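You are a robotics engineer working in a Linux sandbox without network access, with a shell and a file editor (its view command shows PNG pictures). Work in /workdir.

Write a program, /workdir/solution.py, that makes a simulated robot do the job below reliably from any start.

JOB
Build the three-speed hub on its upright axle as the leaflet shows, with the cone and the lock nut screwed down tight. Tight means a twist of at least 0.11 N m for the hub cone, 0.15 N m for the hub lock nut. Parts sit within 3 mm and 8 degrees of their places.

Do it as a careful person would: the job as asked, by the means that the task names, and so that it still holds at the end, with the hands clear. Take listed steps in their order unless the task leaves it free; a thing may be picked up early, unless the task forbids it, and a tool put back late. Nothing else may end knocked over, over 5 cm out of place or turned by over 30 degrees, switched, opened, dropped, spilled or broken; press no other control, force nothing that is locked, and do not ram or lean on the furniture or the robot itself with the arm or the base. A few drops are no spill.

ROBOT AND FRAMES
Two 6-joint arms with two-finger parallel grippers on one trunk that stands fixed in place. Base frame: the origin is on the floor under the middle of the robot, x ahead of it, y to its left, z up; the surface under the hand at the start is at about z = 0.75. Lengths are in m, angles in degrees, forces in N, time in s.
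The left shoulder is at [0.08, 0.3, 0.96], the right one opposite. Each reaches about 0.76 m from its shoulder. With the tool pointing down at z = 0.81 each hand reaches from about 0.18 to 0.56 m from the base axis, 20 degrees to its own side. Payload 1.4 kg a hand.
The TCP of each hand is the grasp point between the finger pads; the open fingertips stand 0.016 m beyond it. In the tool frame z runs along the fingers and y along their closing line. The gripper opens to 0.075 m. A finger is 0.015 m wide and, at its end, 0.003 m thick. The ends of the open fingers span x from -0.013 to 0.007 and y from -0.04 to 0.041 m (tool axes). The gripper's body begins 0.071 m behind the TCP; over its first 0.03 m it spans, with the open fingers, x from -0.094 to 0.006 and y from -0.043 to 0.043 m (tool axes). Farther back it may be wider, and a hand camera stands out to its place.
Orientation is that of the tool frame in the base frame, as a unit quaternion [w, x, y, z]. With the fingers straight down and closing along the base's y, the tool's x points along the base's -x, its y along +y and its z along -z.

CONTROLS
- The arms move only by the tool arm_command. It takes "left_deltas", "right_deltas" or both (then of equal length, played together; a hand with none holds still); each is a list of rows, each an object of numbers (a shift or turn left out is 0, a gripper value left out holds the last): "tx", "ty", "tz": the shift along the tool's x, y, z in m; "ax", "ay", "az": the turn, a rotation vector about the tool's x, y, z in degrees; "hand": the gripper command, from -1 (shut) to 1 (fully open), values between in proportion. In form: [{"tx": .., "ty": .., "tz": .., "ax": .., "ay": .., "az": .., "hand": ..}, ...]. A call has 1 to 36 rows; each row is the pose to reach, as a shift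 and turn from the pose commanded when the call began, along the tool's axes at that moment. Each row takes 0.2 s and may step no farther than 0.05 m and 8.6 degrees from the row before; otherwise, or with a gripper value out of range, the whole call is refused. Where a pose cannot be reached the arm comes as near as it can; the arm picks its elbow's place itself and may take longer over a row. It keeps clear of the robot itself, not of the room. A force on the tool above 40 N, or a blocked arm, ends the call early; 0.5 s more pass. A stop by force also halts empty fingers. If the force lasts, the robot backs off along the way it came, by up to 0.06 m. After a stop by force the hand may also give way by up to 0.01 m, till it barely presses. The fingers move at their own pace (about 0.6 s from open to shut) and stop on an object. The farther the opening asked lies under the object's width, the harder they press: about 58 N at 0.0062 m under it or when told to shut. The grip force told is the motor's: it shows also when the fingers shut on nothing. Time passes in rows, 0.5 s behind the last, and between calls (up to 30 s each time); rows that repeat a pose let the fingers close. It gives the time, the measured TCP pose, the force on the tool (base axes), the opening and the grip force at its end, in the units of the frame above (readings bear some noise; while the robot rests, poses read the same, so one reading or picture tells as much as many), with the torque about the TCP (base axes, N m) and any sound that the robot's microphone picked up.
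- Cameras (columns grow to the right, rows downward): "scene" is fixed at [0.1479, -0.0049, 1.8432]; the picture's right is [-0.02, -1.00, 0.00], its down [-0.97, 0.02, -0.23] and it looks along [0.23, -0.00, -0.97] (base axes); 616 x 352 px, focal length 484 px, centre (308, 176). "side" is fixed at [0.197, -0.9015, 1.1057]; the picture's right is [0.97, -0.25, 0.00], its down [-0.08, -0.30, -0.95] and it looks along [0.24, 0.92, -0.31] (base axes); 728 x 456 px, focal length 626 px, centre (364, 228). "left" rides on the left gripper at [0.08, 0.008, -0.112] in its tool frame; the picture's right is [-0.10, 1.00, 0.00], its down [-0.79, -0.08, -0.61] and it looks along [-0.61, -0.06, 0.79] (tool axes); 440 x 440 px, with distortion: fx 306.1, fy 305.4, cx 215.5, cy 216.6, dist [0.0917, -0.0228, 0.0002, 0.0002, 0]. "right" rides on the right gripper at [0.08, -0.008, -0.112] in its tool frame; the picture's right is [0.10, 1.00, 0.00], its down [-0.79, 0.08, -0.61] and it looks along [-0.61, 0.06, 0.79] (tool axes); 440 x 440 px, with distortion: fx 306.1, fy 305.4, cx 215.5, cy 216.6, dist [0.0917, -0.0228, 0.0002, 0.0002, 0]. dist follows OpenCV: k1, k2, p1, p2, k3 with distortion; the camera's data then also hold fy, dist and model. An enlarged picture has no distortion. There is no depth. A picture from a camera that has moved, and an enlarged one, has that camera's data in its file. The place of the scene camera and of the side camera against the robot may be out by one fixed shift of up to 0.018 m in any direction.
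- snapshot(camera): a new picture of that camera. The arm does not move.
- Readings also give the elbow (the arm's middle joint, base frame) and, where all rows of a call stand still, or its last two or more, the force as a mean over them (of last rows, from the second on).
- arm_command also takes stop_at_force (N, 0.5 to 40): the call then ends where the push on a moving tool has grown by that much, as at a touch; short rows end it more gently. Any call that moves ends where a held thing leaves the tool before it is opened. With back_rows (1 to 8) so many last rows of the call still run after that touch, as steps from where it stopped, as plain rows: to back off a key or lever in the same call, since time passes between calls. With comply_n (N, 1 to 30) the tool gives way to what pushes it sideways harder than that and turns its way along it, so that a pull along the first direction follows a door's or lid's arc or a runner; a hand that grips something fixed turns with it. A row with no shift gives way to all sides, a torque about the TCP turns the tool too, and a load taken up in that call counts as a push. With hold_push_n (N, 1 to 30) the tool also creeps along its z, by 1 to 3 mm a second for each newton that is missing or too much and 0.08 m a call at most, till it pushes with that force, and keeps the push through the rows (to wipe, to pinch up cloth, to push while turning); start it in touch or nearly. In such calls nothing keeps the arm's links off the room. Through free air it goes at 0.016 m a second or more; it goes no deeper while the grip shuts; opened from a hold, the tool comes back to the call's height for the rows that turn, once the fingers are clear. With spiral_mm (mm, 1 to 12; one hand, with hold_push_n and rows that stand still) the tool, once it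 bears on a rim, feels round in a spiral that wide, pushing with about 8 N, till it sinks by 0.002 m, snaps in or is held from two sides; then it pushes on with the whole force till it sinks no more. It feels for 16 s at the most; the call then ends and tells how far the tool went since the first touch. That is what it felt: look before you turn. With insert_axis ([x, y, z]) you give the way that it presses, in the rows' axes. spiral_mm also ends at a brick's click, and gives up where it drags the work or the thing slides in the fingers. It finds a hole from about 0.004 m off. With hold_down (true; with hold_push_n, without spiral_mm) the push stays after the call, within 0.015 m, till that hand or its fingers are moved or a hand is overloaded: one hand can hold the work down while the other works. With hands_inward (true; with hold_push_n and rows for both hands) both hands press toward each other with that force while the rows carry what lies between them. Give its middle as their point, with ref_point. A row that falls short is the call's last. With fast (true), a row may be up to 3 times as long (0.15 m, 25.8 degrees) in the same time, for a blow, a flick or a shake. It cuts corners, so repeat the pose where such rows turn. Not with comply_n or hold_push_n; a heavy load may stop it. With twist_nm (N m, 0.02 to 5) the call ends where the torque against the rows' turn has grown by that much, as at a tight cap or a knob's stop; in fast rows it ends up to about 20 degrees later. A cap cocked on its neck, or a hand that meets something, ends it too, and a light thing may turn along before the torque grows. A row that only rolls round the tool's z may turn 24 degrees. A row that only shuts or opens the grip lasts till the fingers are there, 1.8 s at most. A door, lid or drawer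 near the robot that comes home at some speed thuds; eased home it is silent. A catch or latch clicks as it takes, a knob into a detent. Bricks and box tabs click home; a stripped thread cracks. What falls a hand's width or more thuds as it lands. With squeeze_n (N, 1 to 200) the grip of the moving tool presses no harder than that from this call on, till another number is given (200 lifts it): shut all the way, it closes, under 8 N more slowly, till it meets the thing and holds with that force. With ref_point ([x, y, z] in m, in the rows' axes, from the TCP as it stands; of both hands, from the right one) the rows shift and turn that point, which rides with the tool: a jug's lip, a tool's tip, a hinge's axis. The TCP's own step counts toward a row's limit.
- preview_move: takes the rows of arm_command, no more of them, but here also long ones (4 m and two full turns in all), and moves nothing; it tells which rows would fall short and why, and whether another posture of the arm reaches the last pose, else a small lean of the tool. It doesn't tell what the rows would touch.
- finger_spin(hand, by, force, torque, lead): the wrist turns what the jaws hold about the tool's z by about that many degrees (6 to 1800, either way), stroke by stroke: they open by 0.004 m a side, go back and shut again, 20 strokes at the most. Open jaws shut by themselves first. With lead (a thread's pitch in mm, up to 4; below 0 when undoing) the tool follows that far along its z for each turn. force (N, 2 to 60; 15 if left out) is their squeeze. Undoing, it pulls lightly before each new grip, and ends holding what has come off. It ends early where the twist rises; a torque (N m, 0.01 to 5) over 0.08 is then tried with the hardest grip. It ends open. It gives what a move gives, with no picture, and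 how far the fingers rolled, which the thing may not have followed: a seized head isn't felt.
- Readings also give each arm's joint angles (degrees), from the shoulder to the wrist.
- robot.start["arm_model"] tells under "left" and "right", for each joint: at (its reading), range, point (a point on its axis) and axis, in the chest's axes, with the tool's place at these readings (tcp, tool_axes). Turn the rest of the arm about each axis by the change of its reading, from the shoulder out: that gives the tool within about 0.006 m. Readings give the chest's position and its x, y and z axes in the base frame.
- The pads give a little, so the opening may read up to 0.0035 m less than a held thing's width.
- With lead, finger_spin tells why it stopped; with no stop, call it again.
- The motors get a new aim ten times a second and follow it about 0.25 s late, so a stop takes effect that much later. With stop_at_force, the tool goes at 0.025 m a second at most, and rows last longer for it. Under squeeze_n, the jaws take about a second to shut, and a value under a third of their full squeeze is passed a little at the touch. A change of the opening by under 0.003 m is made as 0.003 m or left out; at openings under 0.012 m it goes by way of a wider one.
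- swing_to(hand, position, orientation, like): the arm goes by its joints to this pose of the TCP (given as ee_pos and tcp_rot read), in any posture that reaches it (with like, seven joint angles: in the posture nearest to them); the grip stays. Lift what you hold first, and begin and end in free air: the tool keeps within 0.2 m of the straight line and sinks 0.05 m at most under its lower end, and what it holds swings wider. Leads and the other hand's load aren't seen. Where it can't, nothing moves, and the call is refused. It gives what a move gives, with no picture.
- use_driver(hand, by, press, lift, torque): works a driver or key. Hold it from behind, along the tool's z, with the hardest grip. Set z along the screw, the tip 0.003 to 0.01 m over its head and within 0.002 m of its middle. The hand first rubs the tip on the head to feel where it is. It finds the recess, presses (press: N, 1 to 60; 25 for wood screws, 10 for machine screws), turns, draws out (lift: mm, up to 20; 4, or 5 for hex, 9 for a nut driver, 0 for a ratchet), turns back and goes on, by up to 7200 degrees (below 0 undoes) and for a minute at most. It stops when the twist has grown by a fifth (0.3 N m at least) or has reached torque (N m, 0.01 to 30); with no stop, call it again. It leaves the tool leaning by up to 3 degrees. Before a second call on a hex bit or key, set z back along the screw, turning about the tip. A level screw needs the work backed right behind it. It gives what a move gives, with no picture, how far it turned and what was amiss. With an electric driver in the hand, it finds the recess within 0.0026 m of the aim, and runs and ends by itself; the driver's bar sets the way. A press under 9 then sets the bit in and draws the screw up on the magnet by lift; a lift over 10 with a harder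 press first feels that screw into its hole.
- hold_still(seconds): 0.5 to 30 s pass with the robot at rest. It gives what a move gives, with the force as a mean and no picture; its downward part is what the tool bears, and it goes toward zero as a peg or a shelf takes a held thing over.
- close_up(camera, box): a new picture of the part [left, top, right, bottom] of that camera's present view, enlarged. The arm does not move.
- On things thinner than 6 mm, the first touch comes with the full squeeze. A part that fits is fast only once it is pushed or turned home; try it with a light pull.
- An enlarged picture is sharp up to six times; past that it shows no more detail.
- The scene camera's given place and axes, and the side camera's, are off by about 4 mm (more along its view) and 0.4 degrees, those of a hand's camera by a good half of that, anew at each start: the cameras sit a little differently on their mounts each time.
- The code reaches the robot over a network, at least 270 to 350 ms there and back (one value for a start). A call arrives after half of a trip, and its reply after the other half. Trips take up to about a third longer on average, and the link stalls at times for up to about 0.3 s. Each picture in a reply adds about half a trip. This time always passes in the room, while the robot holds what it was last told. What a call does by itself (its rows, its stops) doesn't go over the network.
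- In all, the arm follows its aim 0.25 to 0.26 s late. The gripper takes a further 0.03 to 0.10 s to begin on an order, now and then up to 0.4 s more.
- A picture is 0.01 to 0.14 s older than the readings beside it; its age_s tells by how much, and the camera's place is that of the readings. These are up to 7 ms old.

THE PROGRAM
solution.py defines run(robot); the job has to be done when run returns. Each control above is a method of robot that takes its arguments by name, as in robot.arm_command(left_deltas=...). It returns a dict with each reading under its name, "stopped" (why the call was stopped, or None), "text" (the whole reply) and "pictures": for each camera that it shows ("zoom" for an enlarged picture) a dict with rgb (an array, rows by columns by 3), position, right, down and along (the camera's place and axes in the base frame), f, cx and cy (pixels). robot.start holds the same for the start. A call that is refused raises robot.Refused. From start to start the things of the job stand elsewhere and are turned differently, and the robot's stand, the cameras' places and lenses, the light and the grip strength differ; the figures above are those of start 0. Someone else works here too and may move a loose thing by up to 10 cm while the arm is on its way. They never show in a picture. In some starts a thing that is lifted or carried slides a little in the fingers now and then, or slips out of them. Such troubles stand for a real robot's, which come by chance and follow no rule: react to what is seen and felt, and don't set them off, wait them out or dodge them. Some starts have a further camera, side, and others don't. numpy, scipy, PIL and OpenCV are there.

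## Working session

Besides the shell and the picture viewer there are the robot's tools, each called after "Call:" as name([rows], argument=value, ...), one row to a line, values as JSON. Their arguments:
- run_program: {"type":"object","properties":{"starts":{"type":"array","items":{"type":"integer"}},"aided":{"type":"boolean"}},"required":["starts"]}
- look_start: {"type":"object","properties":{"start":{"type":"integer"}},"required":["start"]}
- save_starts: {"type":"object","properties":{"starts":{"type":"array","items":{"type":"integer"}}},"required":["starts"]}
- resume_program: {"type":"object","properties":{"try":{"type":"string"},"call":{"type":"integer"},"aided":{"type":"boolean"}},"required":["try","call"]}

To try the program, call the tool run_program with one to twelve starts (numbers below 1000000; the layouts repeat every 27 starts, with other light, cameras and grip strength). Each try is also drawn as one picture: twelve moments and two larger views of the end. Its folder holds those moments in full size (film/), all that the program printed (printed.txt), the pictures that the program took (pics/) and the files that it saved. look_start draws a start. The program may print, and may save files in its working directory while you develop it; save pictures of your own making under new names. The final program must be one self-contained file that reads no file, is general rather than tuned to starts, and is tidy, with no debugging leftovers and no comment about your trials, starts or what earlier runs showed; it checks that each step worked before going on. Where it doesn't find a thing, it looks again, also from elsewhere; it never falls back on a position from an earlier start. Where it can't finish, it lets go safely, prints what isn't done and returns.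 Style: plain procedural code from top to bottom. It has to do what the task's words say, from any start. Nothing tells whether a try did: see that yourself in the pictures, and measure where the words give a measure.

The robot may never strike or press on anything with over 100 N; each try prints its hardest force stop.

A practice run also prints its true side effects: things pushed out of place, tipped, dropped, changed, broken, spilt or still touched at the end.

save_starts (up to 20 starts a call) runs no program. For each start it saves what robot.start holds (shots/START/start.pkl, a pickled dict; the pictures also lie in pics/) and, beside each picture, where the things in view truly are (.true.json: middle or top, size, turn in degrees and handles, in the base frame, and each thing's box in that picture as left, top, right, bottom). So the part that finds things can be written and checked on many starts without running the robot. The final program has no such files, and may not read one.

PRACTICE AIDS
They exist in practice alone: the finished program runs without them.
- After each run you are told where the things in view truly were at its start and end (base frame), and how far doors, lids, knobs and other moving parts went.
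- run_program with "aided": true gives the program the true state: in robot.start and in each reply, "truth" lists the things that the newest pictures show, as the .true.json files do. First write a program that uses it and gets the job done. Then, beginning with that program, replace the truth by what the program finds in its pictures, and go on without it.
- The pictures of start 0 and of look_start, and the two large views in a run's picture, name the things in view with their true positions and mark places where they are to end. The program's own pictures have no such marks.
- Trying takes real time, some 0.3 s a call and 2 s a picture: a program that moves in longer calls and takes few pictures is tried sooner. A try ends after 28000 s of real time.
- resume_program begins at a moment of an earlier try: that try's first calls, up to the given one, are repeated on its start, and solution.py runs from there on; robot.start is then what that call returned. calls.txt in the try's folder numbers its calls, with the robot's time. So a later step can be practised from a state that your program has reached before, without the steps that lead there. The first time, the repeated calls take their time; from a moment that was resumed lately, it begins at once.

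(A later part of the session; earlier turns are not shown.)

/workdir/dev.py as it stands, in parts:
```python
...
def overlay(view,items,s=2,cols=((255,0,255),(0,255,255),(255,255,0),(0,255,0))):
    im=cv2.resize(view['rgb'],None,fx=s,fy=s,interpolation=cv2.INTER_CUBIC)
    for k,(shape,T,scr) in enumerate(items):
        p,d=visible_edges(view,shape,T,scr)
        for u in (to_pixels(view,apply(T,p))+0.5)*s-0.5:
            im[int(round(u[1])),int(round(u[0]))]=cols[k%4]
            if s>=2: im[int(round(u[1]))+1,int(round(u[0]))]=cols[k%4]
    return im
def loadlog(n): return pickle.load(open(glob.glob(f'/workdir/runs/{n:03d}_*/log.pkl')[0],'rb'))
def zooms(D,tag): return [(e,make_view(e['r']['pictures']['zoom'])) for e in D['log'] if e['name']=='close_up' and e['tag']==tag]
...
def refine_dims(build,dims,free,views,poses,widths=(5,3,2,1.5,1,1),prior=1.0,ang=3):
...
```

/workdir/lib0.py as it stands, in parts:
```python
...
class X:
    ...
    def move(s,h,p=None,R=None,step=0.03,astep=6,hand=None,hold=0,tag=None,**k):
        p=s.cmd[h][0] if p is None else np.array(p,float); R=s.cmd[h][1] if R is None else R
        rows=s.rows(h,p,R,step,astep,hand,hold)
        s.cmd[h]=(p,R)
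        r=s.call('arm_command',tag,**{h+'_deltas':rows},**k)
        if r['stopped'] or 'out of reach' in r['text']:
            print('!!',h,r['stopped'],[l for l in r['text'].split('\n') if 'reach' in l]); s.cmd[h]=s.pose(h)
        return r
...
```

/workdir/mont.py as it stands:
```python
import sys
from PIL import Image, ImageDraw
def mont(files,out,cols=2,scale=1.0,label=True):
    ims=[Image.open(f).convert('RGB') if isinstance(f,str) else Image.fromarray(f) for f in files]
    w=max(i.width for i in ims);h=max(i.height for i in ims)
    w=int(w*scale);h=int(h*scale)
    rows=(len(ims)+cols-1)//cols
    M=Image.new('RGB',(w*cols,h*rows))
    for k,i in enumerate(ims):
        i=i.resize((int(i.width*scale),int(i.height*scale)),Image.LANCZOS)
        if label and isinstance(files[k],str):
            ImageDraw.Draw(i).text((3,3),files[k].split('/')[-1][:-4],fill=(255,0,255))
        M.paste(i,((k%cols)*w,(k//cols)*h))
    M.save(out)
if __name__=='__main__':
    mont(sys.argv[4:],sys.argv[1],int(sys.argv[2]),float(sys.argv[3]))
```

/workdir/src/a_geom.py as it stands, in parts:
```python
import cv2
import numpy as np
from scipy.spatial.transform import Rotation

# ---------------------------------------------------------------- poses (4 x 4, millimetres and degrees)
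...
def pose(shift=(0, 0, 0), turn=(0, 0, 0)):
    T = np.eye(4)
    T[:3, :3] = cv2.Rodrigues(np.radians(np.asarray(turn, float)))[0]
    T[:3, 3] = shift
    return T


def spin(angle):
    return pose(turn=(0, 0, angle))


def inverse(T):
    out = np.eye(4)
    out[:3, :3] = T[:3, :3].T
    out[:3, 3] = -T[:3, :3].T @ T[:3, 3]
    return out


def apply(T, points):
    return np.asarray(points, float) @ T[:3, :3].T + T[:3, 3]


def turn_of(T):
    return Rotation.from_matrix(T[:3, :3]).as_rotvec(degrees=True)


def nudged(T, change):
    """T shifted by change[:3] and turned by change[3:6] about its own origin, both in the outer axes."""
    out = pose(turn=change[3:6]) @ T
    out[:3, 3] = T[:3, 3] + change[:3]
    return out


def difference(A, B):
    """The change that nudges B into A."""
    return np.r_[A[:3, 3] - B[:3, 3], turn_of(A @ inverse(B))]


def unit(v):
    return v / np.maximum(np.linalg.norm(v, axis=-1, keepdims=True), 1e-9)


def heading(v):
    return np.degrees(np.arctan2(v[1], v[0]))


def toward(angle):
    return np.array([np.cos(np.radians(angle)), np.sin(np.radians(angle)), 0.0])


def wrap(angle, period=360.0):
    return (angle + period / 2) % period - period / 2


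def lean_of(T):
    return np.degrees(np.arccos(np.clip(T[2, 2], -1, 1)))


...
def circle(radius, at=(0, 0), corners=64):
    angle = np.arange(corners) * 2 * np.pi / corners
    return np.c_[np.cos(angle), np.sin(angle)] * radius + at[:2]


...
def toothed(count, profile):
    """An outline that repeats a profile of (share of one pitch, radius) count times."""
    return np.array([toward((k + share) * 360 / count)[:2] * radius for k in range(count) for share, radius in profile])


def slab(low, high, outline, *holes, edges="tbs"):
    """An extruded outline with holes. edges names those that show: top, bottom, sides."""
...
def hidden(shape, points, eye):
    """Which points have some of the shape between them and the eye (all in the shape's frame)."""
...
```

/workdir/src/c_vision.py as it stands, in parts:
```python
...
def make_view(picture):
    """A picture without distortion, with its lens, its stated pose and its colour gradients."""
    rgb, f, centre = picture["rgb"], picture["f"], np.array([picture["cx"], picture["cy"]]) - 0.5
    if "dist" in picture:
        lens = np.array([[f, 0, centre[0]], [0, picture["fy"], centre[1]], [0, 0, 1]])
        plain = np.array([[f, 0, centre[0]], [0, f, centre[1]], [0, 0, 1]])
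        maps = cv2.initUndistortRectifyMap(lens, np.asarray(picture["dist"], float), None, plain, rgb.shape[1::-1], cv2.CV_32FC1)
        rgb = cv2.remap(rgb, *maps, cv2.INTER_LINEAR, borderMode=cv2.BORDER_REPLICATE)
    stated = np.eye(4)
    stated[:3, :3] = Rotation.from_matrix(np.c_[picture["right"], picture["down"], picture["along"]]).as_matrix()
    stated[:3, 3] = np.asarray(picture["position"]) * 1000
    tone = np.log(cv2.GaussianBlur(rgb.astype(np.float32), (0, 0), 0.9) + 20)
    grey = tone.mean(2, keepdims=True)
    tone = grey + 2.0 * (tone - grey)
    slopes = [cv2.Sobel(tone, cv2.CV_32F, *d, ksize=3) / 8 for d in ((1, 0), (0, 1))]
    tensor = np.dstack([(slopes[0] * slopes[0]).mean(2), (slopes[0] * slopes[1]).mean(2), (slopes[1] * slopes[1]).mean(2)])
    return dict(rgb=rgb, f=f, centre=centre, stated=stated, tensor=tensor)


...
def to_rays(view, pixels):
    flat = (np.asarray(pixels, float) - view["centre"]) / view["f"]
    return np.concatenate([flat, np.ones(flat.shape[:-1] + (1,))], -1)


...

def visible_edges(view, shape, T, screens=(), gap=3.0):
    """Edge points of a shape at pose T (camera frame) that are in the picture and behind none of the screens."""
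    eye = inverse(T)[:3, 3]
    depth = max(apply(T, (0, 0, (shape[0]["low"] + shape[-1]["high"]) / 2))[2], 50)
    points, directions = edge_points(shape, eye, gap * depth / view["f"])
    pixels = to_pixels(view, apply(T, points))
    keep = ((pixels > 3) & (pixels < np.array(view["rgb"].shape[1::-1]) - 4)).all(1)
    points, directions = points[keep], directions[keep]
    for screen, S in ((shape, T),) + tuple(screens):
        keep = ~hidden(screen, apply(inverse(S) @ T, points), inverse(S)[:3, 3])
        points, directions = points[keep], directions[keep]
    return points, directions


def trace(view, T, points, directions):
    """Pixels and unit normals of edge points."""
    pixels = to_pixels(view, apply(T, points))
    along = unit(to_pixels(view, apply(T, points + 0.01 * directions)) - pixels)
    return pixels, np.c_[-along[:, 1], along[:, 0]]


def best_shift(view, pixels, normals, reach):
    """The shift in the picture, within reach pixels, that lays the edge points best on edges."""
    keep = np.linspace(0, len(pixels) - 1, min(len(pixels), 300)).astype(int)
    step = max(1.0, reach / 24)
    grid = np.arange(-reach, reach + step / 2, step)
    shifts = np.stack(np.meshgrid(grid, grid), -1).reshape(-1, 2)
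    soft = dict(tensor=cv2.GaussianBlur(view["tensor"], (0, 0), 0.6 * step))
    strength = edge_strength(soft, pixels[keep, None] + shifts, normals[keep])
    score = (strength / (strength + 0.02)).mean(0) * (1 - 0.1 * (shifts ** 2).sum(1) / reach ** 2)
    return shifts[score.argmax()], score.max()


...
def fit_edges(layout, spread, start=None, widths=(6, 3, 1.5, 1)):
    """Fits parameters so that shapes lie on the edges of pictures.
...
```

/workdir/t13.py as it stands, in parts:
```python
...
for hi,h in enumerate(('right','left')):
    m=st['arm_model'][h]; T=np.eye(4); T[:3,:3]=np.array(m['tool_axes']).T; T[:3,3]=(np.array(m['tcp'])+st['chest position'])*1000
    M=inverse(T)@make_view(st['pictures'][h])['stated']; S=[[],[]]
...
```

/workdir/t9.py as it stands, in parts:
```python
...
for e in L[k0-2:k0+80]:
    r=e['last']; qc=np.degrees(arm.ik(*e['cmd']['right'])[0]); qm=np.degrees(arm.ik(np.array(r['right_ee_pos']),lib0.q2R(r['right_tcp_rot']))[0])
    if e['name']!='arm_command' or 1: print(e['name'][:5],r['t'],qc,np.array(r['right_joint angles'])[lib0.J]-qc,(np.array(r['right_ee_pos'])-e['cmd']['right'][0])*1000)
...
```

Call:
run_program(starts=[0])

```text
start 0: the program ran to its end; ended at 27 s after 84 calls; force stops 0; side effects: none; picture: runs/009_start0/film.png
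truly, at the start (base frame, m): large hub ball cage middle [0.436, -0.236, 0.753], turned 66.0 degrees; sprocket driver middle [0.301, 0.285, 0.762], turned -131.0 degrees; brass ball ring middle [0.556, 0.297, 0.756], turned 57.0 degrees; red clutch spring middle [0.268, 0.03, 0.754], turned 122.0 degrees; sliding clutch middle [0.412, 0.287, 0.754], turned 44.0 degrees; planet carrier middle [0.233, -0.069, 0.764], turned 62.0 degrees; toothed gear ring middle [0.235, -0.295, 0.771], turned -39.0 degrees; pawl plate middle [0.338, -0.043, 0.759], turned -170.0 degrees; hub shell middle [0.467, -0.361, 0.792], turned -130.0 degrees; small hub ball cage middle [0.38, -0.239, 0.753], turned 103.0 degrees; green axle spacer middle [0.386, -0.397, 0.754], turned 79.0 degrees; planet gear middle [0.323, 0.028, 0.756], turned 55.0 degrees; planet gear middle [0.461, -0.018, 0.756], turned 50.0 degrees; planet gear middle [0.501, 0.117, 0.756], turned 83.0 degrees; blue pawl middle [0.289, -0.393, 0.755], turned 96.0 degrees; blue pawl middle [0.289, -0.09, 0.755], turned 168.0 degrees
truly, at the end (base frame, m): large hub ball cage middle [0.436, -0.236, 0.753], turned 66.0 degrees; sprocket driver middle [0.301, 0.285, 0.762], turned -131.0 degrees; brass ball ring middle [0.556, 0.297, 0.756], turned 57.0 degrees; red clutch spring middle [0.268, 0.03, 0.754], turned 122.0 degrees; sliding clutch middle [0.412, 0.287, 0.754], turned 44.0 degrees; planet carrier middle [0.233, -0.069, 0.764], turned 62.0 degrees; toothed gear ring middle [0.235, -0.295, 0.771], turned -39.0 degrees; pawl plate middle [0.338, -0.043, 0.759], turned -170.0 degrees; hub shell middle [0.467, -0.361, 0.792], turned -130.0 degrees; small hub ball cage middle [0.38, -0.239, 0.753], turned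 103.0 degrees; green axle spacer middle [0.386, -0.397, 0.754], turned 79.0 degrees; planet gear middle [0.323, 0.028, 0.756], turned 55.0 degrees; planet gear middle [0.461, -0.018, 0.756], turned 50.0 degrees; planet gear middle [0.501, 0.117, 0.756], turned 83.0 degrees; blue pawl middle [0.289, -0.393, 0.755], turned 96.0 degrees; blue pawl middle [0.289, -0.09, 0.755], turned 168.0 degrees
dict_keys(['stopped', 'text', 'every row is in reach', 'pictures']) every row is in reach
dict_keys(['stopped', 'text', 'right hand would fall short', 'pictures']) right hand would fall short: row 2 (row 2: the arm would meet the robot's body; short by 0.017 m and 0.0 degrees; no clear posture reaches the last pose from here; it does with the tool turned by [-11.0, 11.0, 0.0] degrees about the base axes)
dict_keys(['stopped', 'text', 'every row is in reach', 'pictures']) every row is in reach
-0.3 0.766 0 0 xmin 0.208 cam [ 0.128 -0.308  0.878] 
-0.3 0.766 0 15 xmin 0.295 cam [ 0.189 -0.308  0.853] right hand would fall short: row 2 (row 2: the arm would meet the robot's body; short by 0.004 m and 0.0 degrees; no clear posture reaches the last pose from here; it does with the tool turned by [-10
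-0.3 0.766 0 30 xmin 0.312 cam [ 0.187 -0.308  0.823] 
-0.3 0.766 0 45 xmin 0.321 cam [ 0.185 -0.308  0.789] 
-0.05 0.766 45 0 xmin 0.212 cam [ 0.161 -0.112  0.878] 
-0.05 0.766 45 30 xmin 0.273 cam [ 0.19  -0.144  0.823] right hand would fall short: row 2 (row 2: the arm would meet the robot's body; short by 0.004 m and 0.0 degrees; no clear posture reaches the last pose from here; it does with the tool turned by [-11
-0.05 0.766 70 30 xmin 0.234 cam [ 0.198 -0.17   0.823] right hand would fall short: row 2 (row 2: the arm would meet the robot's body; short by 0.009 m and 0.0 degrees; no clear posture reaches the last pose from here; it does with the tool turned by [-7.
-0.05 0.766 90 30 xmin 0.225 cam [ 0.233 -0.175  0.823] 
-0.05 0.766 0 30 xmin 0.317 cam [ 0.192 -0.058  0.823] 
-0.05 0.85 0 30 xmin 0.177 cam [ 0.052 -0.058  0.907] 
-0.05 0.9 0 30 xmin 0.124 cam [-0.001 -0.058  0.957] 
0.1 0.766 70 30 xmin 0.234 cam [ 0.198 -0.02   0.823] 
0.1 0.9 60 30 xmin 0.124 cam [ 0.069 -0.012  0.957] 
-0.45 0.766 -40 30 xmin 0.291 cam [ 0.19  -0.376  0.823] 
17.446815013885498
```

```bash
cd /workdir && cat > shapes0.py <<'E'
def cage(R=13,b=8.5,h=7,t=0.8): return [slab(0,t,R,b),slab(t,h-t,R-1,b+1,edges=''),slab(h-t,h,R,b)]
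def cageS(R=11,b=5.5,h=7,t=0.8): return cage(R,b,h,t)
def spacer(R=10,b=5.25,h=8,c=.5,bc=.8): return [slab(0,c,R-c,b+bc,edges=''),slab(c,h-bc,R,b,edges='b'),slab(h-bc,h-bc+.01,R,b,edges='t'),slab(h-c,h,R-c,b+bc,edges='t')]
def pawl(R=4,b=2.1,h=9,L=15,w=1.3):
    a=np.radians(np.linspace(80,280,25))
    return [slab(0,h,np.r_[np.c_[np.cos(a),np.sin(a)]*R,[(L,-w),(L,w)]],b)]
def nut(R=9.81,b=5,h=8): return [slab(0,h,circle(R,corners=6),b)]
def cone(R=12.4,r=11.7,b=5,h=11,c=.6,bc=.8): return [slab(0,h-c,toothed(20,[(0,R),(.5,r)]),b),slab(h-c,h,toothed(20,[(0,R-c),(.5,r-c)]),b+bc,edges='t')]
def planet(R=6.5,r=5.3,b=2.3,h=12,t=.13,u=.3): return [slab(0,h,toothed(14,[(-u,r),(-t,R),(t,R),(u,r)]),b)]
def spring(R=11.3,b=9.2,z0=1,z1=8): return [slab(z0,z1,R,b)]
def clutch(R=12,b=8.5,h=8,L=17,w=3.5):
    a0=np.degrees(np.arcsin(w/R)); q=[(L,-w,0),(L,w,0)]+[toward(a)*R for a in np.linspace(a0,90-a0,10)]
    return [slab(0,h,np.concatenate([apply(spin(90*k),q)[:,:2] for k in range(4)]),b)]
def driver(R=30,r=24.5,t=.07,u=.33,z0=3,rs=18,z1=6,rh=16,h=25,c=.6,b=8.5,bc=1.2):
    return [slab(0,z0,toothed(14,[(-u,r),(-t,R),(t,R),(u,r)]),b),slab(z0,z1,rs,b,edges='ts'),slab(z1,h-bc,circle(rh),b,edges='s'),slab(h-bc,h-bc+.01,b+.01,b,edges='t'),slab(h-c-.01,h-c,rh,b+bc,edges=''),slab(h-c,h,rh-c,b+bc,edges='t')]
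def brass(R=28,z0=3,R1=25,h=12,b=16.6,c=.6): return [slab(c,z0-c,R,b,edges='bs'),slab(z0-c,z0,R-c,b+.01,edges='t'),slab(z0,h-c,R1,b,edges='ts'),slab(h-c,h,R1-c,b,edges='t')]
def carrier(R=20.5,b=8.5,z0=7,c=.6,bc=.8,pr=13.5,r=2,h=27,pc=.9):
    s=[slab(c,z0-c,R,b),slab(z0-c,z0,R-c,b+bc,edges='t')]
    for k in range(3): s+=[slab(z0,h-pc,circle(r,pr*toward(120*k),24)),slab(h-pc,h,circle(r-pc,pr*toward(120*k),24),edges='t')]
    return s
def ring(R=24.5,h=42,c=.5,b=22,rr=21.3,rt=19.7,z0=30,t=.15,u=.35):
    return [slab(0,h-c,R,b,edges='bs'),slab(h-c,h,R-c,b,edges='t'),slab(z0,h,b+.01,toothed(42,[(-u,rr),(-t,rt),(t,rt),(u,rr)]),edges='t')]
def shell(R=36,f0=8,f1=11,rb=29,g0=59,g1=62,rs=29,z1=70,rh=19,h=84,c=.8,rc=12,zc=80,b=5.5):
    return [slab(0,f0,rb,edges='bs'),slab(f0,f1,R),slab(f1,g0,rb,edges='s'),slab(g0,g1,R),slab(g1,z1,rs,edges='tbs'),slab(z1,zc,rh,b,edges='bs'),slab(zc,zc+.01,rc,b,edges='t'),slab(zc,h-c,rh,rc,edges='s'),slab(h-c,h,rh-c,rc+c,edges='t')]
E
cat > t14.py <<'E'
from dev import *
import inspect
exec(open('shapes0.py').read())
D=loadlog(6)
def dflt(f): return {k:p.default for k,p in inspect.signature(f).parameters.items()}
def place(v,shape,period,fixed=None):
    # start: the part stands on the table under the picture's middle; search yaw
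    cam=v['stated']@pose(turn=(0.5,-0.4,2.9)); hh=shape[-1]['high']
    ray=cam[:3,:3]@to_rays(v,(220,220)); p=cam[:3,3]+ray*(750+hh/2-cam[2,3])/ray[2]
    best=[]
    for yaw in (np.arange(0,period,min(period/4,8)) if period else [0]):
      for dz in (-6,0,6):
        T=inverse(cam)@pose(p-[0,0,hh/2]+unit(ray)*dz,(0,0,yaw))
        pts,d=visible_edges(v,shape,T); sh,sc=best_shift(v,*trace(v,T,pts,d),90)
        best.append((sc,pose(turn=np.degrees([-sh[1]/v['f'],sh[0]/v['f'],0]))@T))
    res=[]
    for sc,T in sorted(best,key=lambda b:-b[0])[:3]:
        x,C,f=fit_edges(lambda x:[(v,shape,nudged(T,x),())],(8,8,8,2,2,3),widths=(8,5,3,2,1.5)); res.append((f[0],nudged(T,x)))
    return max(res,key=lambda r:r[0])[1]
jobs=dict(cageL=(cage,0,'R'),cageS=(cageS,0,'R'),spacer=(spacer,0,'R'),pawl=(pawl,360,'h'),nut=(nut,60,'R'),cone=(cone,18,'h'),planet=(planet,360/14,'h'),spring=(spring,0,'R'),clutch=(clutch,90,'L'),driver=(driver,360/14,'R'),brass=(brass,0,'R'),carrier=(carrier,120,'R'),shell=(shell,0,'R'))
if __name__=='__main__':
  ims=[]
  for tag in sys.argv[1:]:
    f,period,fix=jobs[tag]; V=[v for e,v in zooms(D,tag)]; dims=dflt(f)
    P=[place(v,f(),period) for v in V]
    print(tag); dims,P=refine_dims(f,dims,[k for k in dims if k!=fix],V,P,widths=(6,4,3,2,1.5,1),ang=1)
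    print('   z',[(v['stated']@T)[2,3].round(1) for v,T in zip(V,P)])
    ims+=[overlay(v,[(f(**dims),T,())],s=1) for v,T in zip(V,P)]
  mont(ims,'tmp/a.png',4)
E
time python3 t14.py cageL cageS spacer pawl nut cone planet spring
```

```text
cageL
b=8.62(0.00) h=7.01(0.02) t=0.00(0.01) found [0.83 0.91]
   z [np.float64(748.9), np.float64(750.9)]
cageS
b=5.57(0.01) h=5.65(0.03) t=0.00(0.01) found [0.83 0.85]
   z [np.float64(749.5), np.float64(752.5)]
spacer
b=5.32(0.01) h=7.03(0.03) c=0.01(0.01) bc=-0.01(0.01) found [0.91 0.82]
   z [np.float64(747.2), np.float64(754.1)]
pawl
R=3.98(0.04) b=1.99(0.02) L=14.29(0.11) w=1.40(0.02) found [0.84 0.85]
   z [np.float64(750.9), np.float64(754.1)]
nut
b=5.13(0.01) h=7.91(0.06) found [0.78 0.86]
   z [np.float64(755.7), np.float64(756.6)]
cone
R=13.73(0.09) r=13.64(0.09) b=5.63(0.04) c=0.07(0.02) bc=-0.02(0.03) found [0.56 0.69]
   z [np.float64(722.2), np.float64(729.8)]
planet
R=7.07(0.05) r=5.80(0.04) b=2.34(0.03) t=0.15(0.00) u=0.35(0.00) found [0.62 0.68]
   z [np.float64(752.3), np.float64(752.3)]
spring
b=9.31(0.01) z0=0.58(0.70) z1=8.40(0.70) found [0.81 0.66]
   z [np.float64(738.5), np.float64(746.0)]
real	0m18.143s
user	0m16.969s
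sys	0m2.633s
```

View /workdir/tmp/a.png

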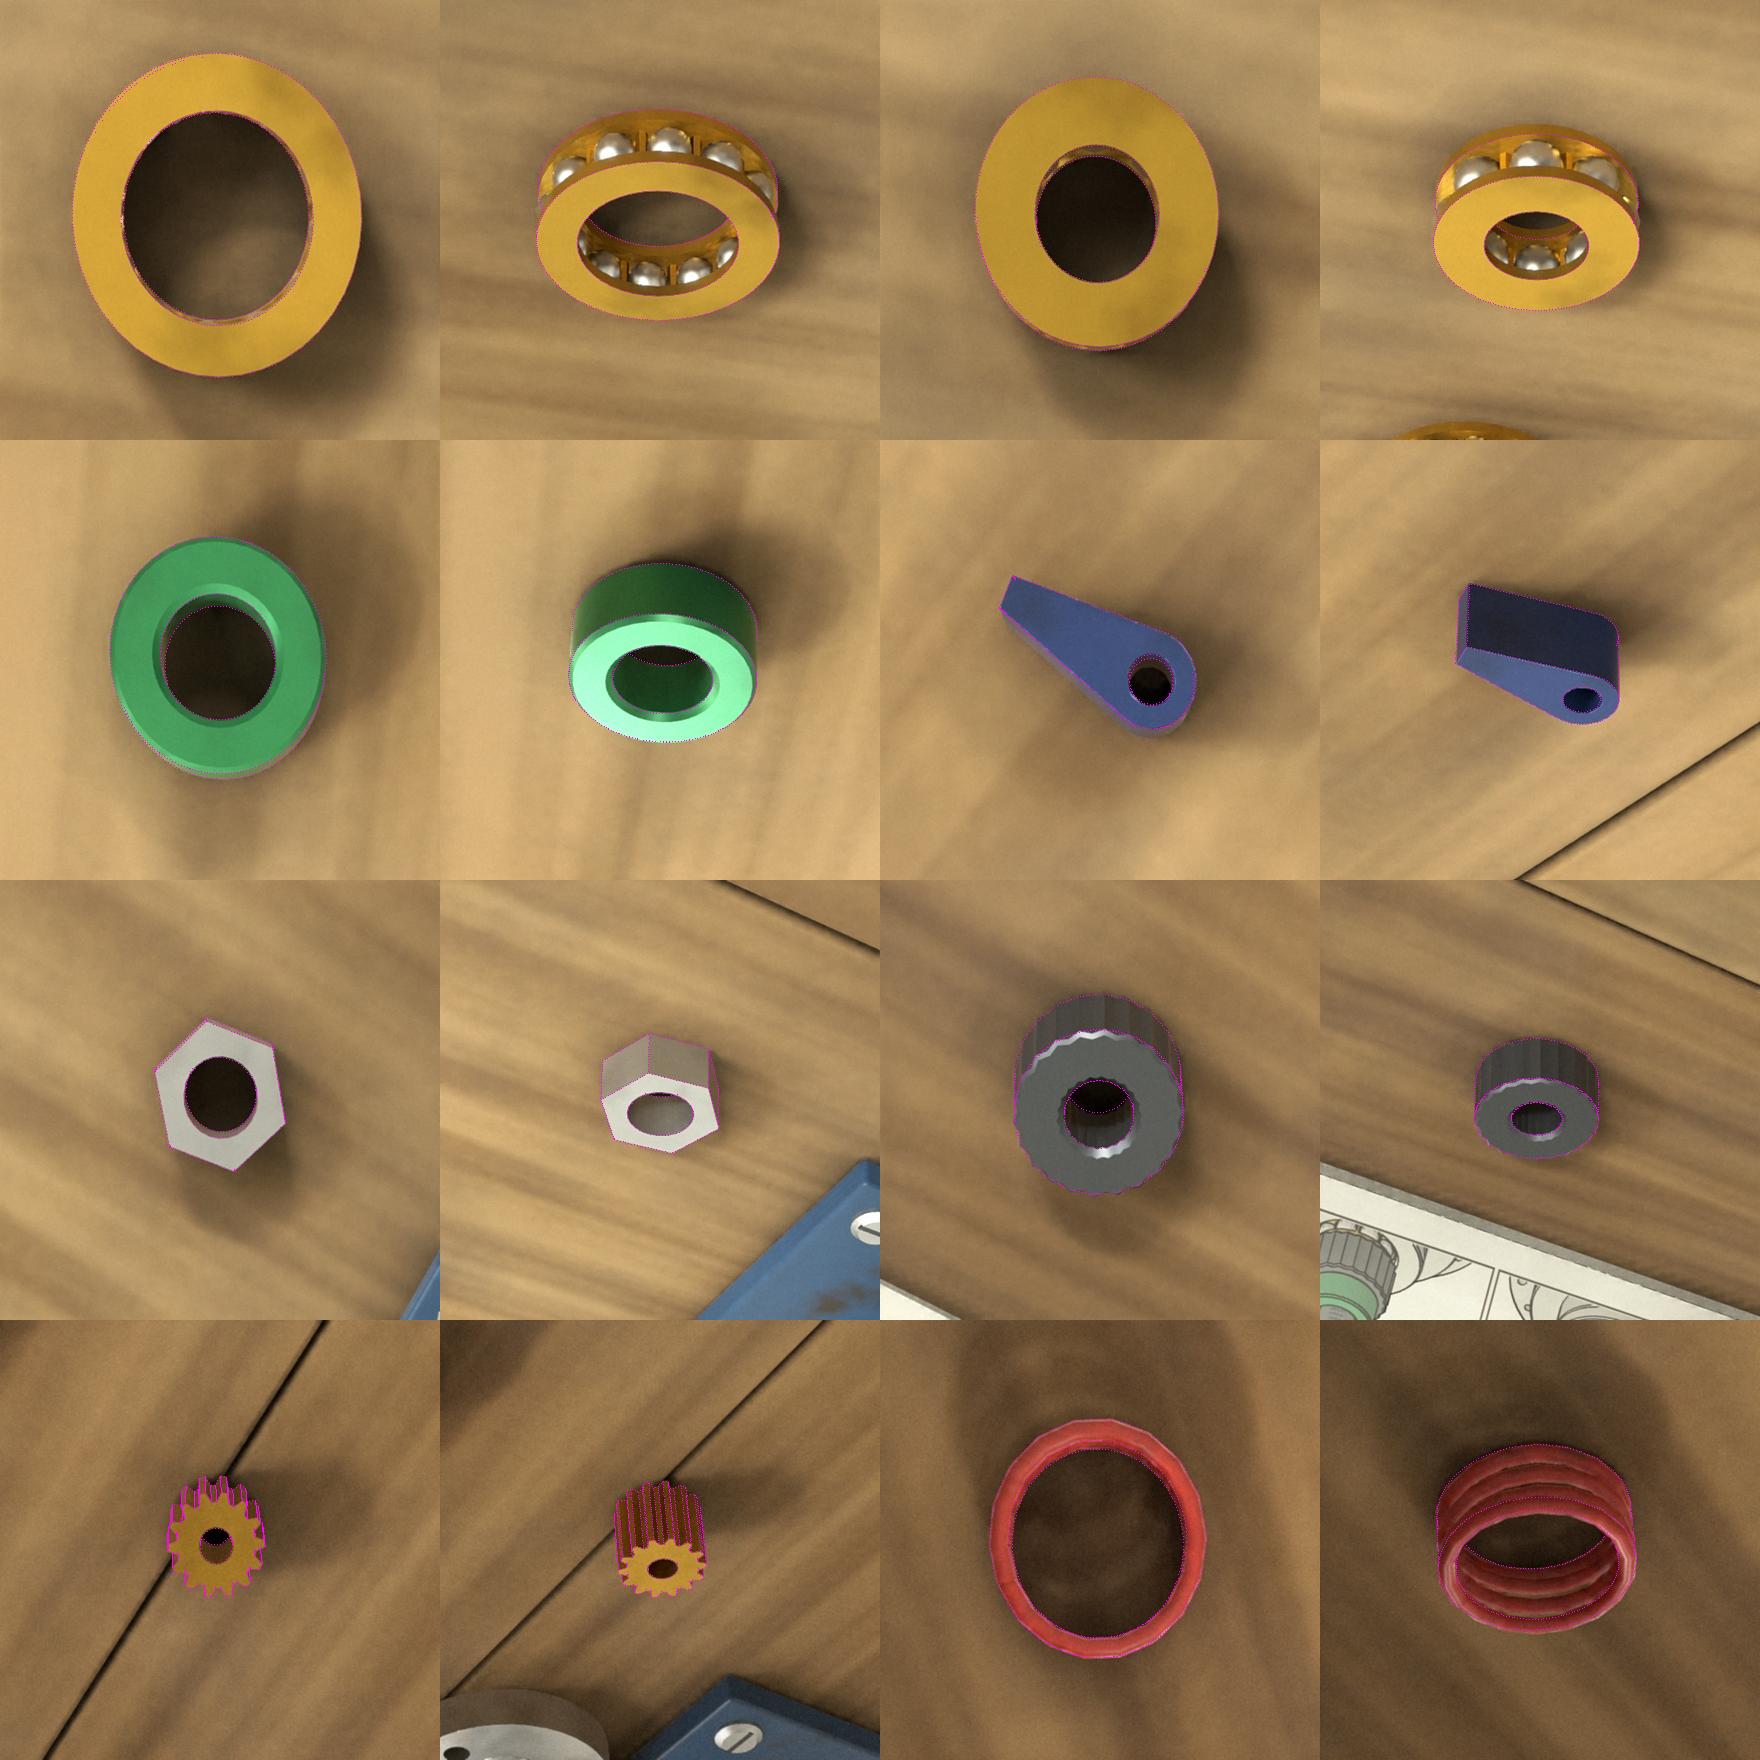

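```bash
cd /workdir && python3 - <<'E'
import re
s=open('src/a_geom.py').read()
s=s.replace('''import cv2
import numpy as np
from scipy.spatial.transform import Rotation
''','''from types import SimpleNamespace

import cv2
import numpy as np
from scipy.optimize import least_squares
from scipy.spatial import ConvexHull
from scipy.spatial.transform import Rotation


class Trouble(Exception):
    """A step did not work out."""

''')
s=s.replace('''def lean_of(T):''','''def yaw_of(T):
    """The heading of a frame whose y axis is level."""
    return wrap(heading(T[:3, 1]) - 90)


def lean_of(T):''')
s+='''

# ---------------------------------------------------------------- convex solids

def convex(corners):
    corners = np.asarray(corners, float)
    return SimpleNamespace(corners=corners, planes=np.unique(ConvexHull(corners).equations.round(6), axis=0))


def box(xs, ys, zs):
    return np.array([(x, y, z) for x in xs for y in ys for z in zs], float)


def prism(radius, low, high):
    return np.array([(x, y, z) for x, y in circle(radius * 1.035, corners=12) for z in (low, high)])


def distance_to(solid, points):
    """A lower bound for each point's distance from a convex solid; negative inside."""
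    return (points @ solid.planes[:, :3].T + solid.planes[:, 3]).max(1)


def behind(solid, points, eye):
    """Which points have the convex solid between them and the eye."""
    height = points @ solid.planes[:, :3].T + solid.planes[:, 3]
    rate = solid.planes[:, :3] @ eye + solid.planes[:, 3] - height
    crossing = -height / np.where(np.abs(rate) < 1e-9, 1e-9, rate)
    enter = np.where(rate < 0, crossing, 0).max(1).clip(0)
    leave = np.where(rate >= 0, crossing, 1).min(1)
    return enter < leave
'''
open('src/a_geom.py','w').write(s)
s=open('src/c_vision.py').read()
s=s.replace('''        keep = ~hidden(screen, apply(inverse(S) @ T, points), inverse(S)[:3, 3])
''','''        keep = ~covered(screen, apply(inverse(S) @ T, points), inverse(S)[:3, 3])
''')
s=s.replace('''def visible_edges(''','''def covered(screen, points, eye):
    """Which points are out of sight behind a screen: a shape, or a tuple of convex solids."""
    if isinstance(screen, tuple):
        return np.any([behind(solid, points, eye) for solid in screen], 0)
    return hidden(screen, points, eye)


def visible_edges(''')
open('src/c_vision.py','w').write(s)
E
cat > src/d_arm.py <<'E'
# ---------------------------------------------------------------- the arms

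JOINTS = [0, 1, 3, 4, 5, 6]
WIDEST = 75.0
SAG = np.array([(0, 1.6, 1.5, 0, 0, 0), (0, 0, 0, 4.4, 4.4, 0)]) / 1000  # degrees per mm of lever: arm, wrist


def tool_pose(place, yaw, pitch):
    """The fingers close level and point down, leaning by pitch toward the heading yaw."""
    return pose(place) @ spin(yaw) @ pose(turn=(0, 180 - pitch, 0))


def pitch_of(T):
    return np.degrees(np.arctan2(T[:3, 2] @ toward(yaw_of(T)), -T[2, 2]))


def make_arm(robot, side):
    model = robot.start["arm_model"][side]
    chest = np.eye(4)
    chest[:3, :3], chest[:3, 3] = np.transpose(robot.start["chest axes"]), np.multiply(robot.start["chest position"], 1000)
    home = pose(np.multiply(model["tcp"], 1000), Rotation.from_matrix(np.transpose(model["tool_axes"])).as_rotvec(degrees=True))
    arm = SimpleNamespace(robot=robot, side=side, outward=1 if side == "left" else -1, home=chest @ home,
                          rest=np.array(model["at"])[JOINTS], limits=np.array(model["range"])[JOINTS],
                          points=apply(chest, np.array(model["point"])[JOINTS] * 1000),
                          axes=unit(np.array(model["axis"])[JOINTS]) @ chest[:3, :3].T,
                          flaws=np.r_[np.zeros(6), 1, 1], opening=WIDEST, width=WIDEST, held=None, grip=None, adrift=True)
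    arm.stated_mount = inverse(arm.home) @ make_view(robot.start["pictures"][side]).stated
    arm.mount = arm.stated_mount.copy()
    arm.read = arm.command = arm.home
    arm.aim = true_pose(arm, arm.home)
    return arm


def forward(arm, joints):
    """The tool's pose at these joint angles, and its change for each joint (per radian)."""
    turns = Rotation.from_rotvec(arm.axes * (joints - arm.rest)[:, None], degrees=True).as_matrix()
    R, t, axes, points = np.eye(3), np.zeros(3), [], []
    for turn, axis, point in zip(turns, arm.axes, arm.points):
        axes.append(R @ axis)
        points.append(R @ point + t)
        R = R @ turn
        t = points[-1] - R @ point
    T = np.eye(4)
    T[:3, :3], T[:3, 3] = R @ arm.home[:3, :3], R @ arm.home[:3, 3] + t
    return T, np.c_[np.cross(axes, T[:3, 3] - np.array(points)), axes].T


def solve_joints(arm, T, joints=None):
    """Joint angles for a tool pose, and how many degrees they are from the nearest limit (below 0: out of reach)."""
    joints = np.r_[bearing(arm, T[:3, 3]), arm.rest[1:]] if joints is None else joints.copy()
    scale = np.r_[np.full(3, 0.005), np.ones(3)]
    for _ in range(25):
        now, slopes = forward(arm, joints)
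        error = np.r_[T[:3, 3] - now[:3, 3], cv2.Rodrigues(T[:3, :3] @ now[:3, :3].T)[0].ravel()] * scale
        if np.abs(error).max() < 2e-5:
            return joints, min((joints - arm.limits[:, 0]).min(), (arm.limits[:, 1] - joints).min(), joints[2] - 22)
        slopes = slopes * scale[:, None]
        step = np.degrees(slopes.T @ np.linalg.solve(slopes @ slopes.T + 1e-5 * np.eye(6), error))
        joints += step * min(1, 25 / np.abs(step).max())
    return joints, -90.0


def bend(arm, joints, flaws):
    """How far the joints truly are from their readings: fixed offsets and the sag under the arm's weight."""
    T, slopes = forward(arm, joints)
    levers = slopes[2] + np.cross(slopes[3:].T, T[:3, :3] @ (-35, 0, -90))[:, 2]
    return flaws[:6] - flaws[6:] @ SAG * levers


def true_pose(arm, read):
    joints = solve_joints(arm, read)[0]
    return forward(arm, joints + bend(arm, joints, arm.flaws))[0]


def command_for(arm, T, near=None):
    """The pose to command so that the tool truly gets to T, with its joint angles."""
    joints = solve_joints(arm, T, near)[0]
    return forward(arm, joints - bend(arm, joints - bend(arm, joints, arm.flaws), arm.flaws))[0], joints


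def reaches(arm, T, margin=4.0):
    return solve_joints(arm, T)[1] >= margin


def bearing(arm, point):
    return heading(np.subtract(point[:2], arm.points[0, :2]))


def extent(arm, point):
    return np.linalg.norm(np.subtract(point[:2], arm.points[0, :2]))


def take_readings(arm, reply):
    w, x, y, z = reply[arm.side + "_tcp_rot"]
    arm.read = pose(np.multiply(reply[arm.side + "_ee_pos"], 1000), Rotation.from_quat([x, y, z, w]).as_rotvec(degrees=True))
    arm.width = reply[arm.side + "_width"] * 1000
    arm.reply = reply


def tool_now(arm):
    return true_pose(arm, arm.read)


def between(arm, A, B, step=30.0, turn=6.0):
    """Poses from A (left out) to B, on an arc round the arm's base."""
    base = pose(arm.points[0])
    angles = bearing(arm, A[:3, 3]), bearing(arm, B[:3, 3])
    first, last = (spin(-angle) @ inverse(base) @ T for angle, T in zip(angles, (A, B)))
    change, swing = difference(last, first), angles[1] - angles[0]
    length = np.hypot(np.linalg.norm(change[:3]), np.radians(swing) * max(extent(arm, A[:3, 3]), extent(arm, B[:3, 3])))
    count = int(np.ceil(max(length / step, (np.linalg.norm(change[3:]) + abs(swing)) / turn, 1)))
    return [base @ spin(angles[0] + swing * share) @ nudged(first, change * share) for share in np.arange(1, count + 1) / count]


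def follow(arm, poses, opening=None, **options):
    """Runs the tool through true poses, a row each. Tells whether it got to the end unstopped."""
    joints = None
    for first in range(0, len(poses), 36):
        rows = []
        for T in poses[first:first + 36]:
            command, joints = command_for(arm, T, joints)
            step = inverse(arm.command) @ command
            rows.append(dict(zip(("tx", "ty", "tz", "ax", "ay", "az"), np.r_[step[:3, 3] / 1000, turn_of(step)].tolist())))
            if opening is not None:
                rows[-1]["hand"] = float(np.clip(2 * opening / WIDEST - 1, -1, 1))
        try:
            reply = arm.robot.arm_command(**{arm.side + "_deltas": rows}, **options)
        except arm.robot.Refused as refusal:
            raise Trouble(f"the {arm.side} arm refused a move: {refusal}") from refusal
        take_readings(arm, reply)
        arm.opening = arm.opening if opening is None else opening
        if reply["stopped"] or "out of reach" in reply["text"]:
            arm.command, arm.aim, arm.adrift = arm.read, tool_now(arm), True
            return False
        arm.command, arm.aim = command, T
    return True


def move(arm, goal, step=20.0, settle=2, **options):
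    return follow(arm, between(arm, arm.aim, goal, step) + [goal] * settle, **options)


def set_fingers(arm, opening, **options):
    follow(arm, [arm.aim] * 2, opening, **options)


def regain_command(arm):
    """Makes the commanded pose known exactly by naming it outright. For free air only."""
    command = command_for(arm, arm.aim)[0]
    x, y, z, w = Rotation.from_matrix(command[:3, :3]).as_quat().tolist()
    try:
        take_readings(arm, arm.robot.swing_to(hand=arm.side, position=(command[:3, 3] / 1000).tolist(), orientation=[w, x, y, z]))
        arm.command, arm.adrift = command, False
    except arm.robot.Refused:
        pass


# ---------------------------------------------------------------- the hand cameras

def placed(arm, picture):
    """A view that knows the tool's and the camera's true poses."""
    view = make_view(picture)
    view.arm, view.read = arm, view.stated @ inverse(arm.stated_mount)
    view.tool = true_pose(arm, view.read)
    view.eye = view.tool @ arm.mount
    view.hand = (gripper_solids(arm.width, 0.8), inverse(arm.mount))
    return view


def snapshot(arm):
    return placed(arm, arm.robot.snapshot(camera=arm.side)["pictures"][arm.side])


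def close_up(arm, point, field, eye=None):
    """An enlarged picture, about field millimetres wide, round a point of the room."""
    lens = arm.robot.start["pictures"][arm.side]
    size = lens["rgb"].shape[0]
    x, y, depth = apply(inverse(tool_now(arm) @ arm.mount if eye is None else eye), point)
    half = np.clip(field / 2 * lens["f"] / max(depth, 50), size / 12, size / 2)
    middle = np.array([x, y]) / max(depth, 50)
    middle = middle * (1 + lens["dist"][0] * (middle @ middle)) * lens["f"] + (lens["cx"], lens["cy"])
    middle = np.clip(middle, half, size - half)
    return placed(arm, arm.robot.close_up(camera=arm.side, box=np.r_[middle - half, middle + half].tolist())["pictures"]["zoom"])


def viewpoint(arm, point, yaw, pitch, distance, rise=-0.3):
    """The tool pose from which the camera sees a point at that distance; rise is its place in the picture's height."""
    T = tool_pose((0, 0, 0), yaw, pitch)
    return pose(point - apply(T @ arm.mount, unit(np.array([0, rise, 1.0])) * distance)) @ T
E
cat > src/e_room.py <<'E'
# ---------------------------------------------------------------- keeping clear of things

TABLE = 750.0
TRUNK = convex(box((-400, 174), (-700, 700), (0, 862)))
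FINGER_STEPS = [(16, -7, 2.8), (-12, -24, 7.5), (-40, -42, 19), (-62, -94, 26), (-71, -94, 26)]  # z, front x, thickness
GRIPPERS = {}


def gripper_solids(width, grown=0.0):
    """The fingers, body, wrist and camera as convex solids in the tool's frame."""
    key = (round(width * 2) / 2, grown)
    if key not in GRIPPERS:
        solids = []
        for sign in (1, -1):
            levels = [box((front - grown, 6 + grown), sign * np.array([key[0] / 2 - grown, key[0] / 2 + thick + grown]), [z + grown])
                      for z, front, thick in FINGER_STEPS]
            solids += [np.r_[lower, upper] for lower, upper in zip(levels, levels[1:])]
        wide = max(45, key[0] / 2 + 26)
        solids += [box((-10, 8), (-wide, wide), (-80, -64)), box((-94, -78), (-wide, wide), (-80, -64)),
                   box((-94, 8), (-46, 46), (-101, -79)), box((-100, -10), (-40, 40), (-205, -101))]
        if not grown:
            solids += [box((-10, 80), (-14, 14), (-137, -114)), apply(pose((80, 0, -112), (0, -37.5, 0)), box((-12, 12), (-20, 20), (-22, 1)))]
        GRIPPERS[key] = tuple(convex(corners) for corners in solids)
    return GRIPPERS[key]


def studs(radius, top, low=None):
    """Points that outline a round thing: its top and, from low upward, its side."""
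    rings = [(r, top) for r in np.arange(radius, -1, -6.0)] + [(radius, z) for z in np.arange(top if low is None else low, top - 2, 5.0)]
    return np.array([(x, y, z) for r, z in rings for x, y in circle(r, corners=max(4, int(r * 1.6)))])


def obstacles(job, arm, without=()):
    """Points on all that the arm has to keep clear of."""
    points = [job.fixed_points]
    for part in job.parts:
        if part.pose is not None and part is not arm.held and all(part is not other for other in without):
            points.append(apply(part.pose, part.kind.studs))
    other = other_arm(job, arm)
    for solid in gripper_solids(other.width):
        points.append(apply(other.aim, (solid.corners[:, None] + solid.corners[None]).reshape(-1, 3) / 2))
    return np.concatenate(points)


def other_arm(job, arm):
    return job.arms[1] if arm is job.arms[0] else job.arms[0]


def clearance(job, T, solids, points, floor=True):
    """About how far solids that ride on the tool at pose T stay from the points, the walls and the table."""
    local = apply(inverse(T), points)
    local = local[np.linalg.norm(local - (-10, 0, -60), axis=1) < 210]
    corners = apply(T, np.concatenate([solid.corners for solid in solids]))
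    gaps = [distance_to(solid, local).min() for solid in solids if len(local)] + [distance_to(wall, corners).min() for wall in job.walls]
    return min(gaps + [corners[:, 2].min() - TABLE if floor else 50.0])


def riding_solids(arm):
    load = () if arm.held is None else (convex(apply(arm.grip, prism(arm.held.kind.radius, 0, arm.held.kind.height))),)
    return gripper_solids(arm.width if arm.held else max(arm.width, arm.opening)) + load


def lifted(arm, T, height, within):
    """T raised to a height and drawn in toward the arm's base as far as needed."""
    out = pose((0, 0, max(0, height - T[2, 3]))) @ T
    inward = pose(-10 * toward(bearing(arm, T[:3, 3])))
    while extent(arm, out[:3, 3]) > 150 and (extent(arm, out[:3, 3]) > within or not reaches(arm, out, 3)):
        out = inward @ out
    return out


def plan_route(job, arm, start, goal):
    """Corner poses of the lowest way to the goal that is in reach and clear, or None."""
    solids, points = riding_solids(arm), obstacles(job, arm)
    ends = [(T, clearance(job, T, solids, points)) for T in (start, goal)]
    lowest = min(start[2, 3], goal[2, 3])
    for margin in (14, 6):
        for within in (1000, 330):
            for height in [lowest] + [z for z in (830, 870, 910, 950, 990, 1030) if z > lowest + 5]:
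                corners = [start, lifted(arm, start, height, within), lifted(arm, goal, height, within), goal]
                joints = None
                for T in (T for A, B in zip(corners, corners[1:]) for T in between(arm, A, B, 10, 4)):
                    needed = min([margin] + [gap - 1.5 + 0.1 * np.linalg.norm(T[:3, 3] - end[:3, 3]) for end, gap in ends])
                    joints, spare = solve_joints(arm, T, joints)
                    if spare < 1.5 or clearance(job, T, solids, points) < needed:
                        break
                else:
                    return corners
    return None


def travel(job, arm, goal, settle=2):
    """Takes the tool to a pose through free air."""
    corners = plan_route(job, arm, arm.aim, goal)
    if corners is None:
        raise Trouble(f"the {arm.side} arm has no clear way")
    rows = []
    for A, B in zip(corners, corners[1:]):
        if np.abs(difference(A, B)).max() > 0.5:
            rows += between(arm, A, B, 25 if arm.held else 35, 7.5) + [B]
    if not follow(arm, rows + [goal] * settle):
        raise Trouble(f"the {arm.side} arm was stopped on its way: {arm.reply['stopped']}")


def park(job, arm):
    place = arm.points[0] * (1, 1, 0) + 270 * toward(10 * arm.outward) + (0, 0, 980)
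    travel(job, arm, tool_pose(place, 0, 15), settle=1)
    if arm.adrift:
        regain_command(arm)
E
python3 - <<'E'
import re
s=open('/workdir/src/c_vision.py').read()
s=s.replace('return dict(rgb=rgb, f=f, centre=centre, stated=stated, tensor=tensor)','return SimpleNamespace(rgb=rgb, f=f, centre=centre, stated=stated, tensor=tensor)')
s=re.sub(r'view\["(\w+)"\]',r'view.\1',s).replace('soft = dict(','soft = SimpleNamespace(')
open('/workdir/src/c_vision.py','w').write(s)
for f in ('dev.py','t14.py'):
    s=open('/workdir/'+f).read()
    s=re.sub(r"\b(view|v)\['(rgb|f|stated|centre)'\]",r'\1.\2',s); open('/workdir/'+f,'w').write(s)
E
cat > t15.py <<'E'
from dev import *
# colour statistics of part tops against the wood
rows={}
for n in range(31):
    s=pickle.load(open(f'shots/{n}/start.pkl','rb'))
    for c in ('left','right'):
        rgb=s['pictures'][c]['rgb']; f=np.log(cv2.GaussianBlur(rgb.astype(np.float32),(0,0),1.0)+6)
        F=np.dstack([f[...,0]-f[...,1],f[...,1]-f[...,2],f[...,1]]); med=np.median(F[:160].reshape(-1,3),0)
        rows.setdefault('wood',[]).append(med); rows.setdefault('finger',[]).append(np.median(F[400:430,150:280].reshape(-1,3),0)-med)
for k,v in rows.items(): print(k,np.percentile(v,[0,10,50,90,100],axis=0).T)
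mont([pickle.load(open(f'shots/{n}/start.pkl','rb'))['pictures'][c]['rgb'] for n in range(13,25) for c in('left','right')],'tmp/a.png',6,0.6)
E
python3 t15.py
```

```text
wood [[0.15 0.18 0.22 0.28 0.31]
 [0.28 0.33 0.37 0.44 0.49]
 [4.54 4.67 4.84 5.02 5.13]]
finger [[-0.22 -0.21 -0.2  -0.18 -0.16]
 [-0.34 -0.33 -0.32 -0.3  -0.28]
 [-0.98 -0.69 -0.52 -0.38 -0.22]]
```

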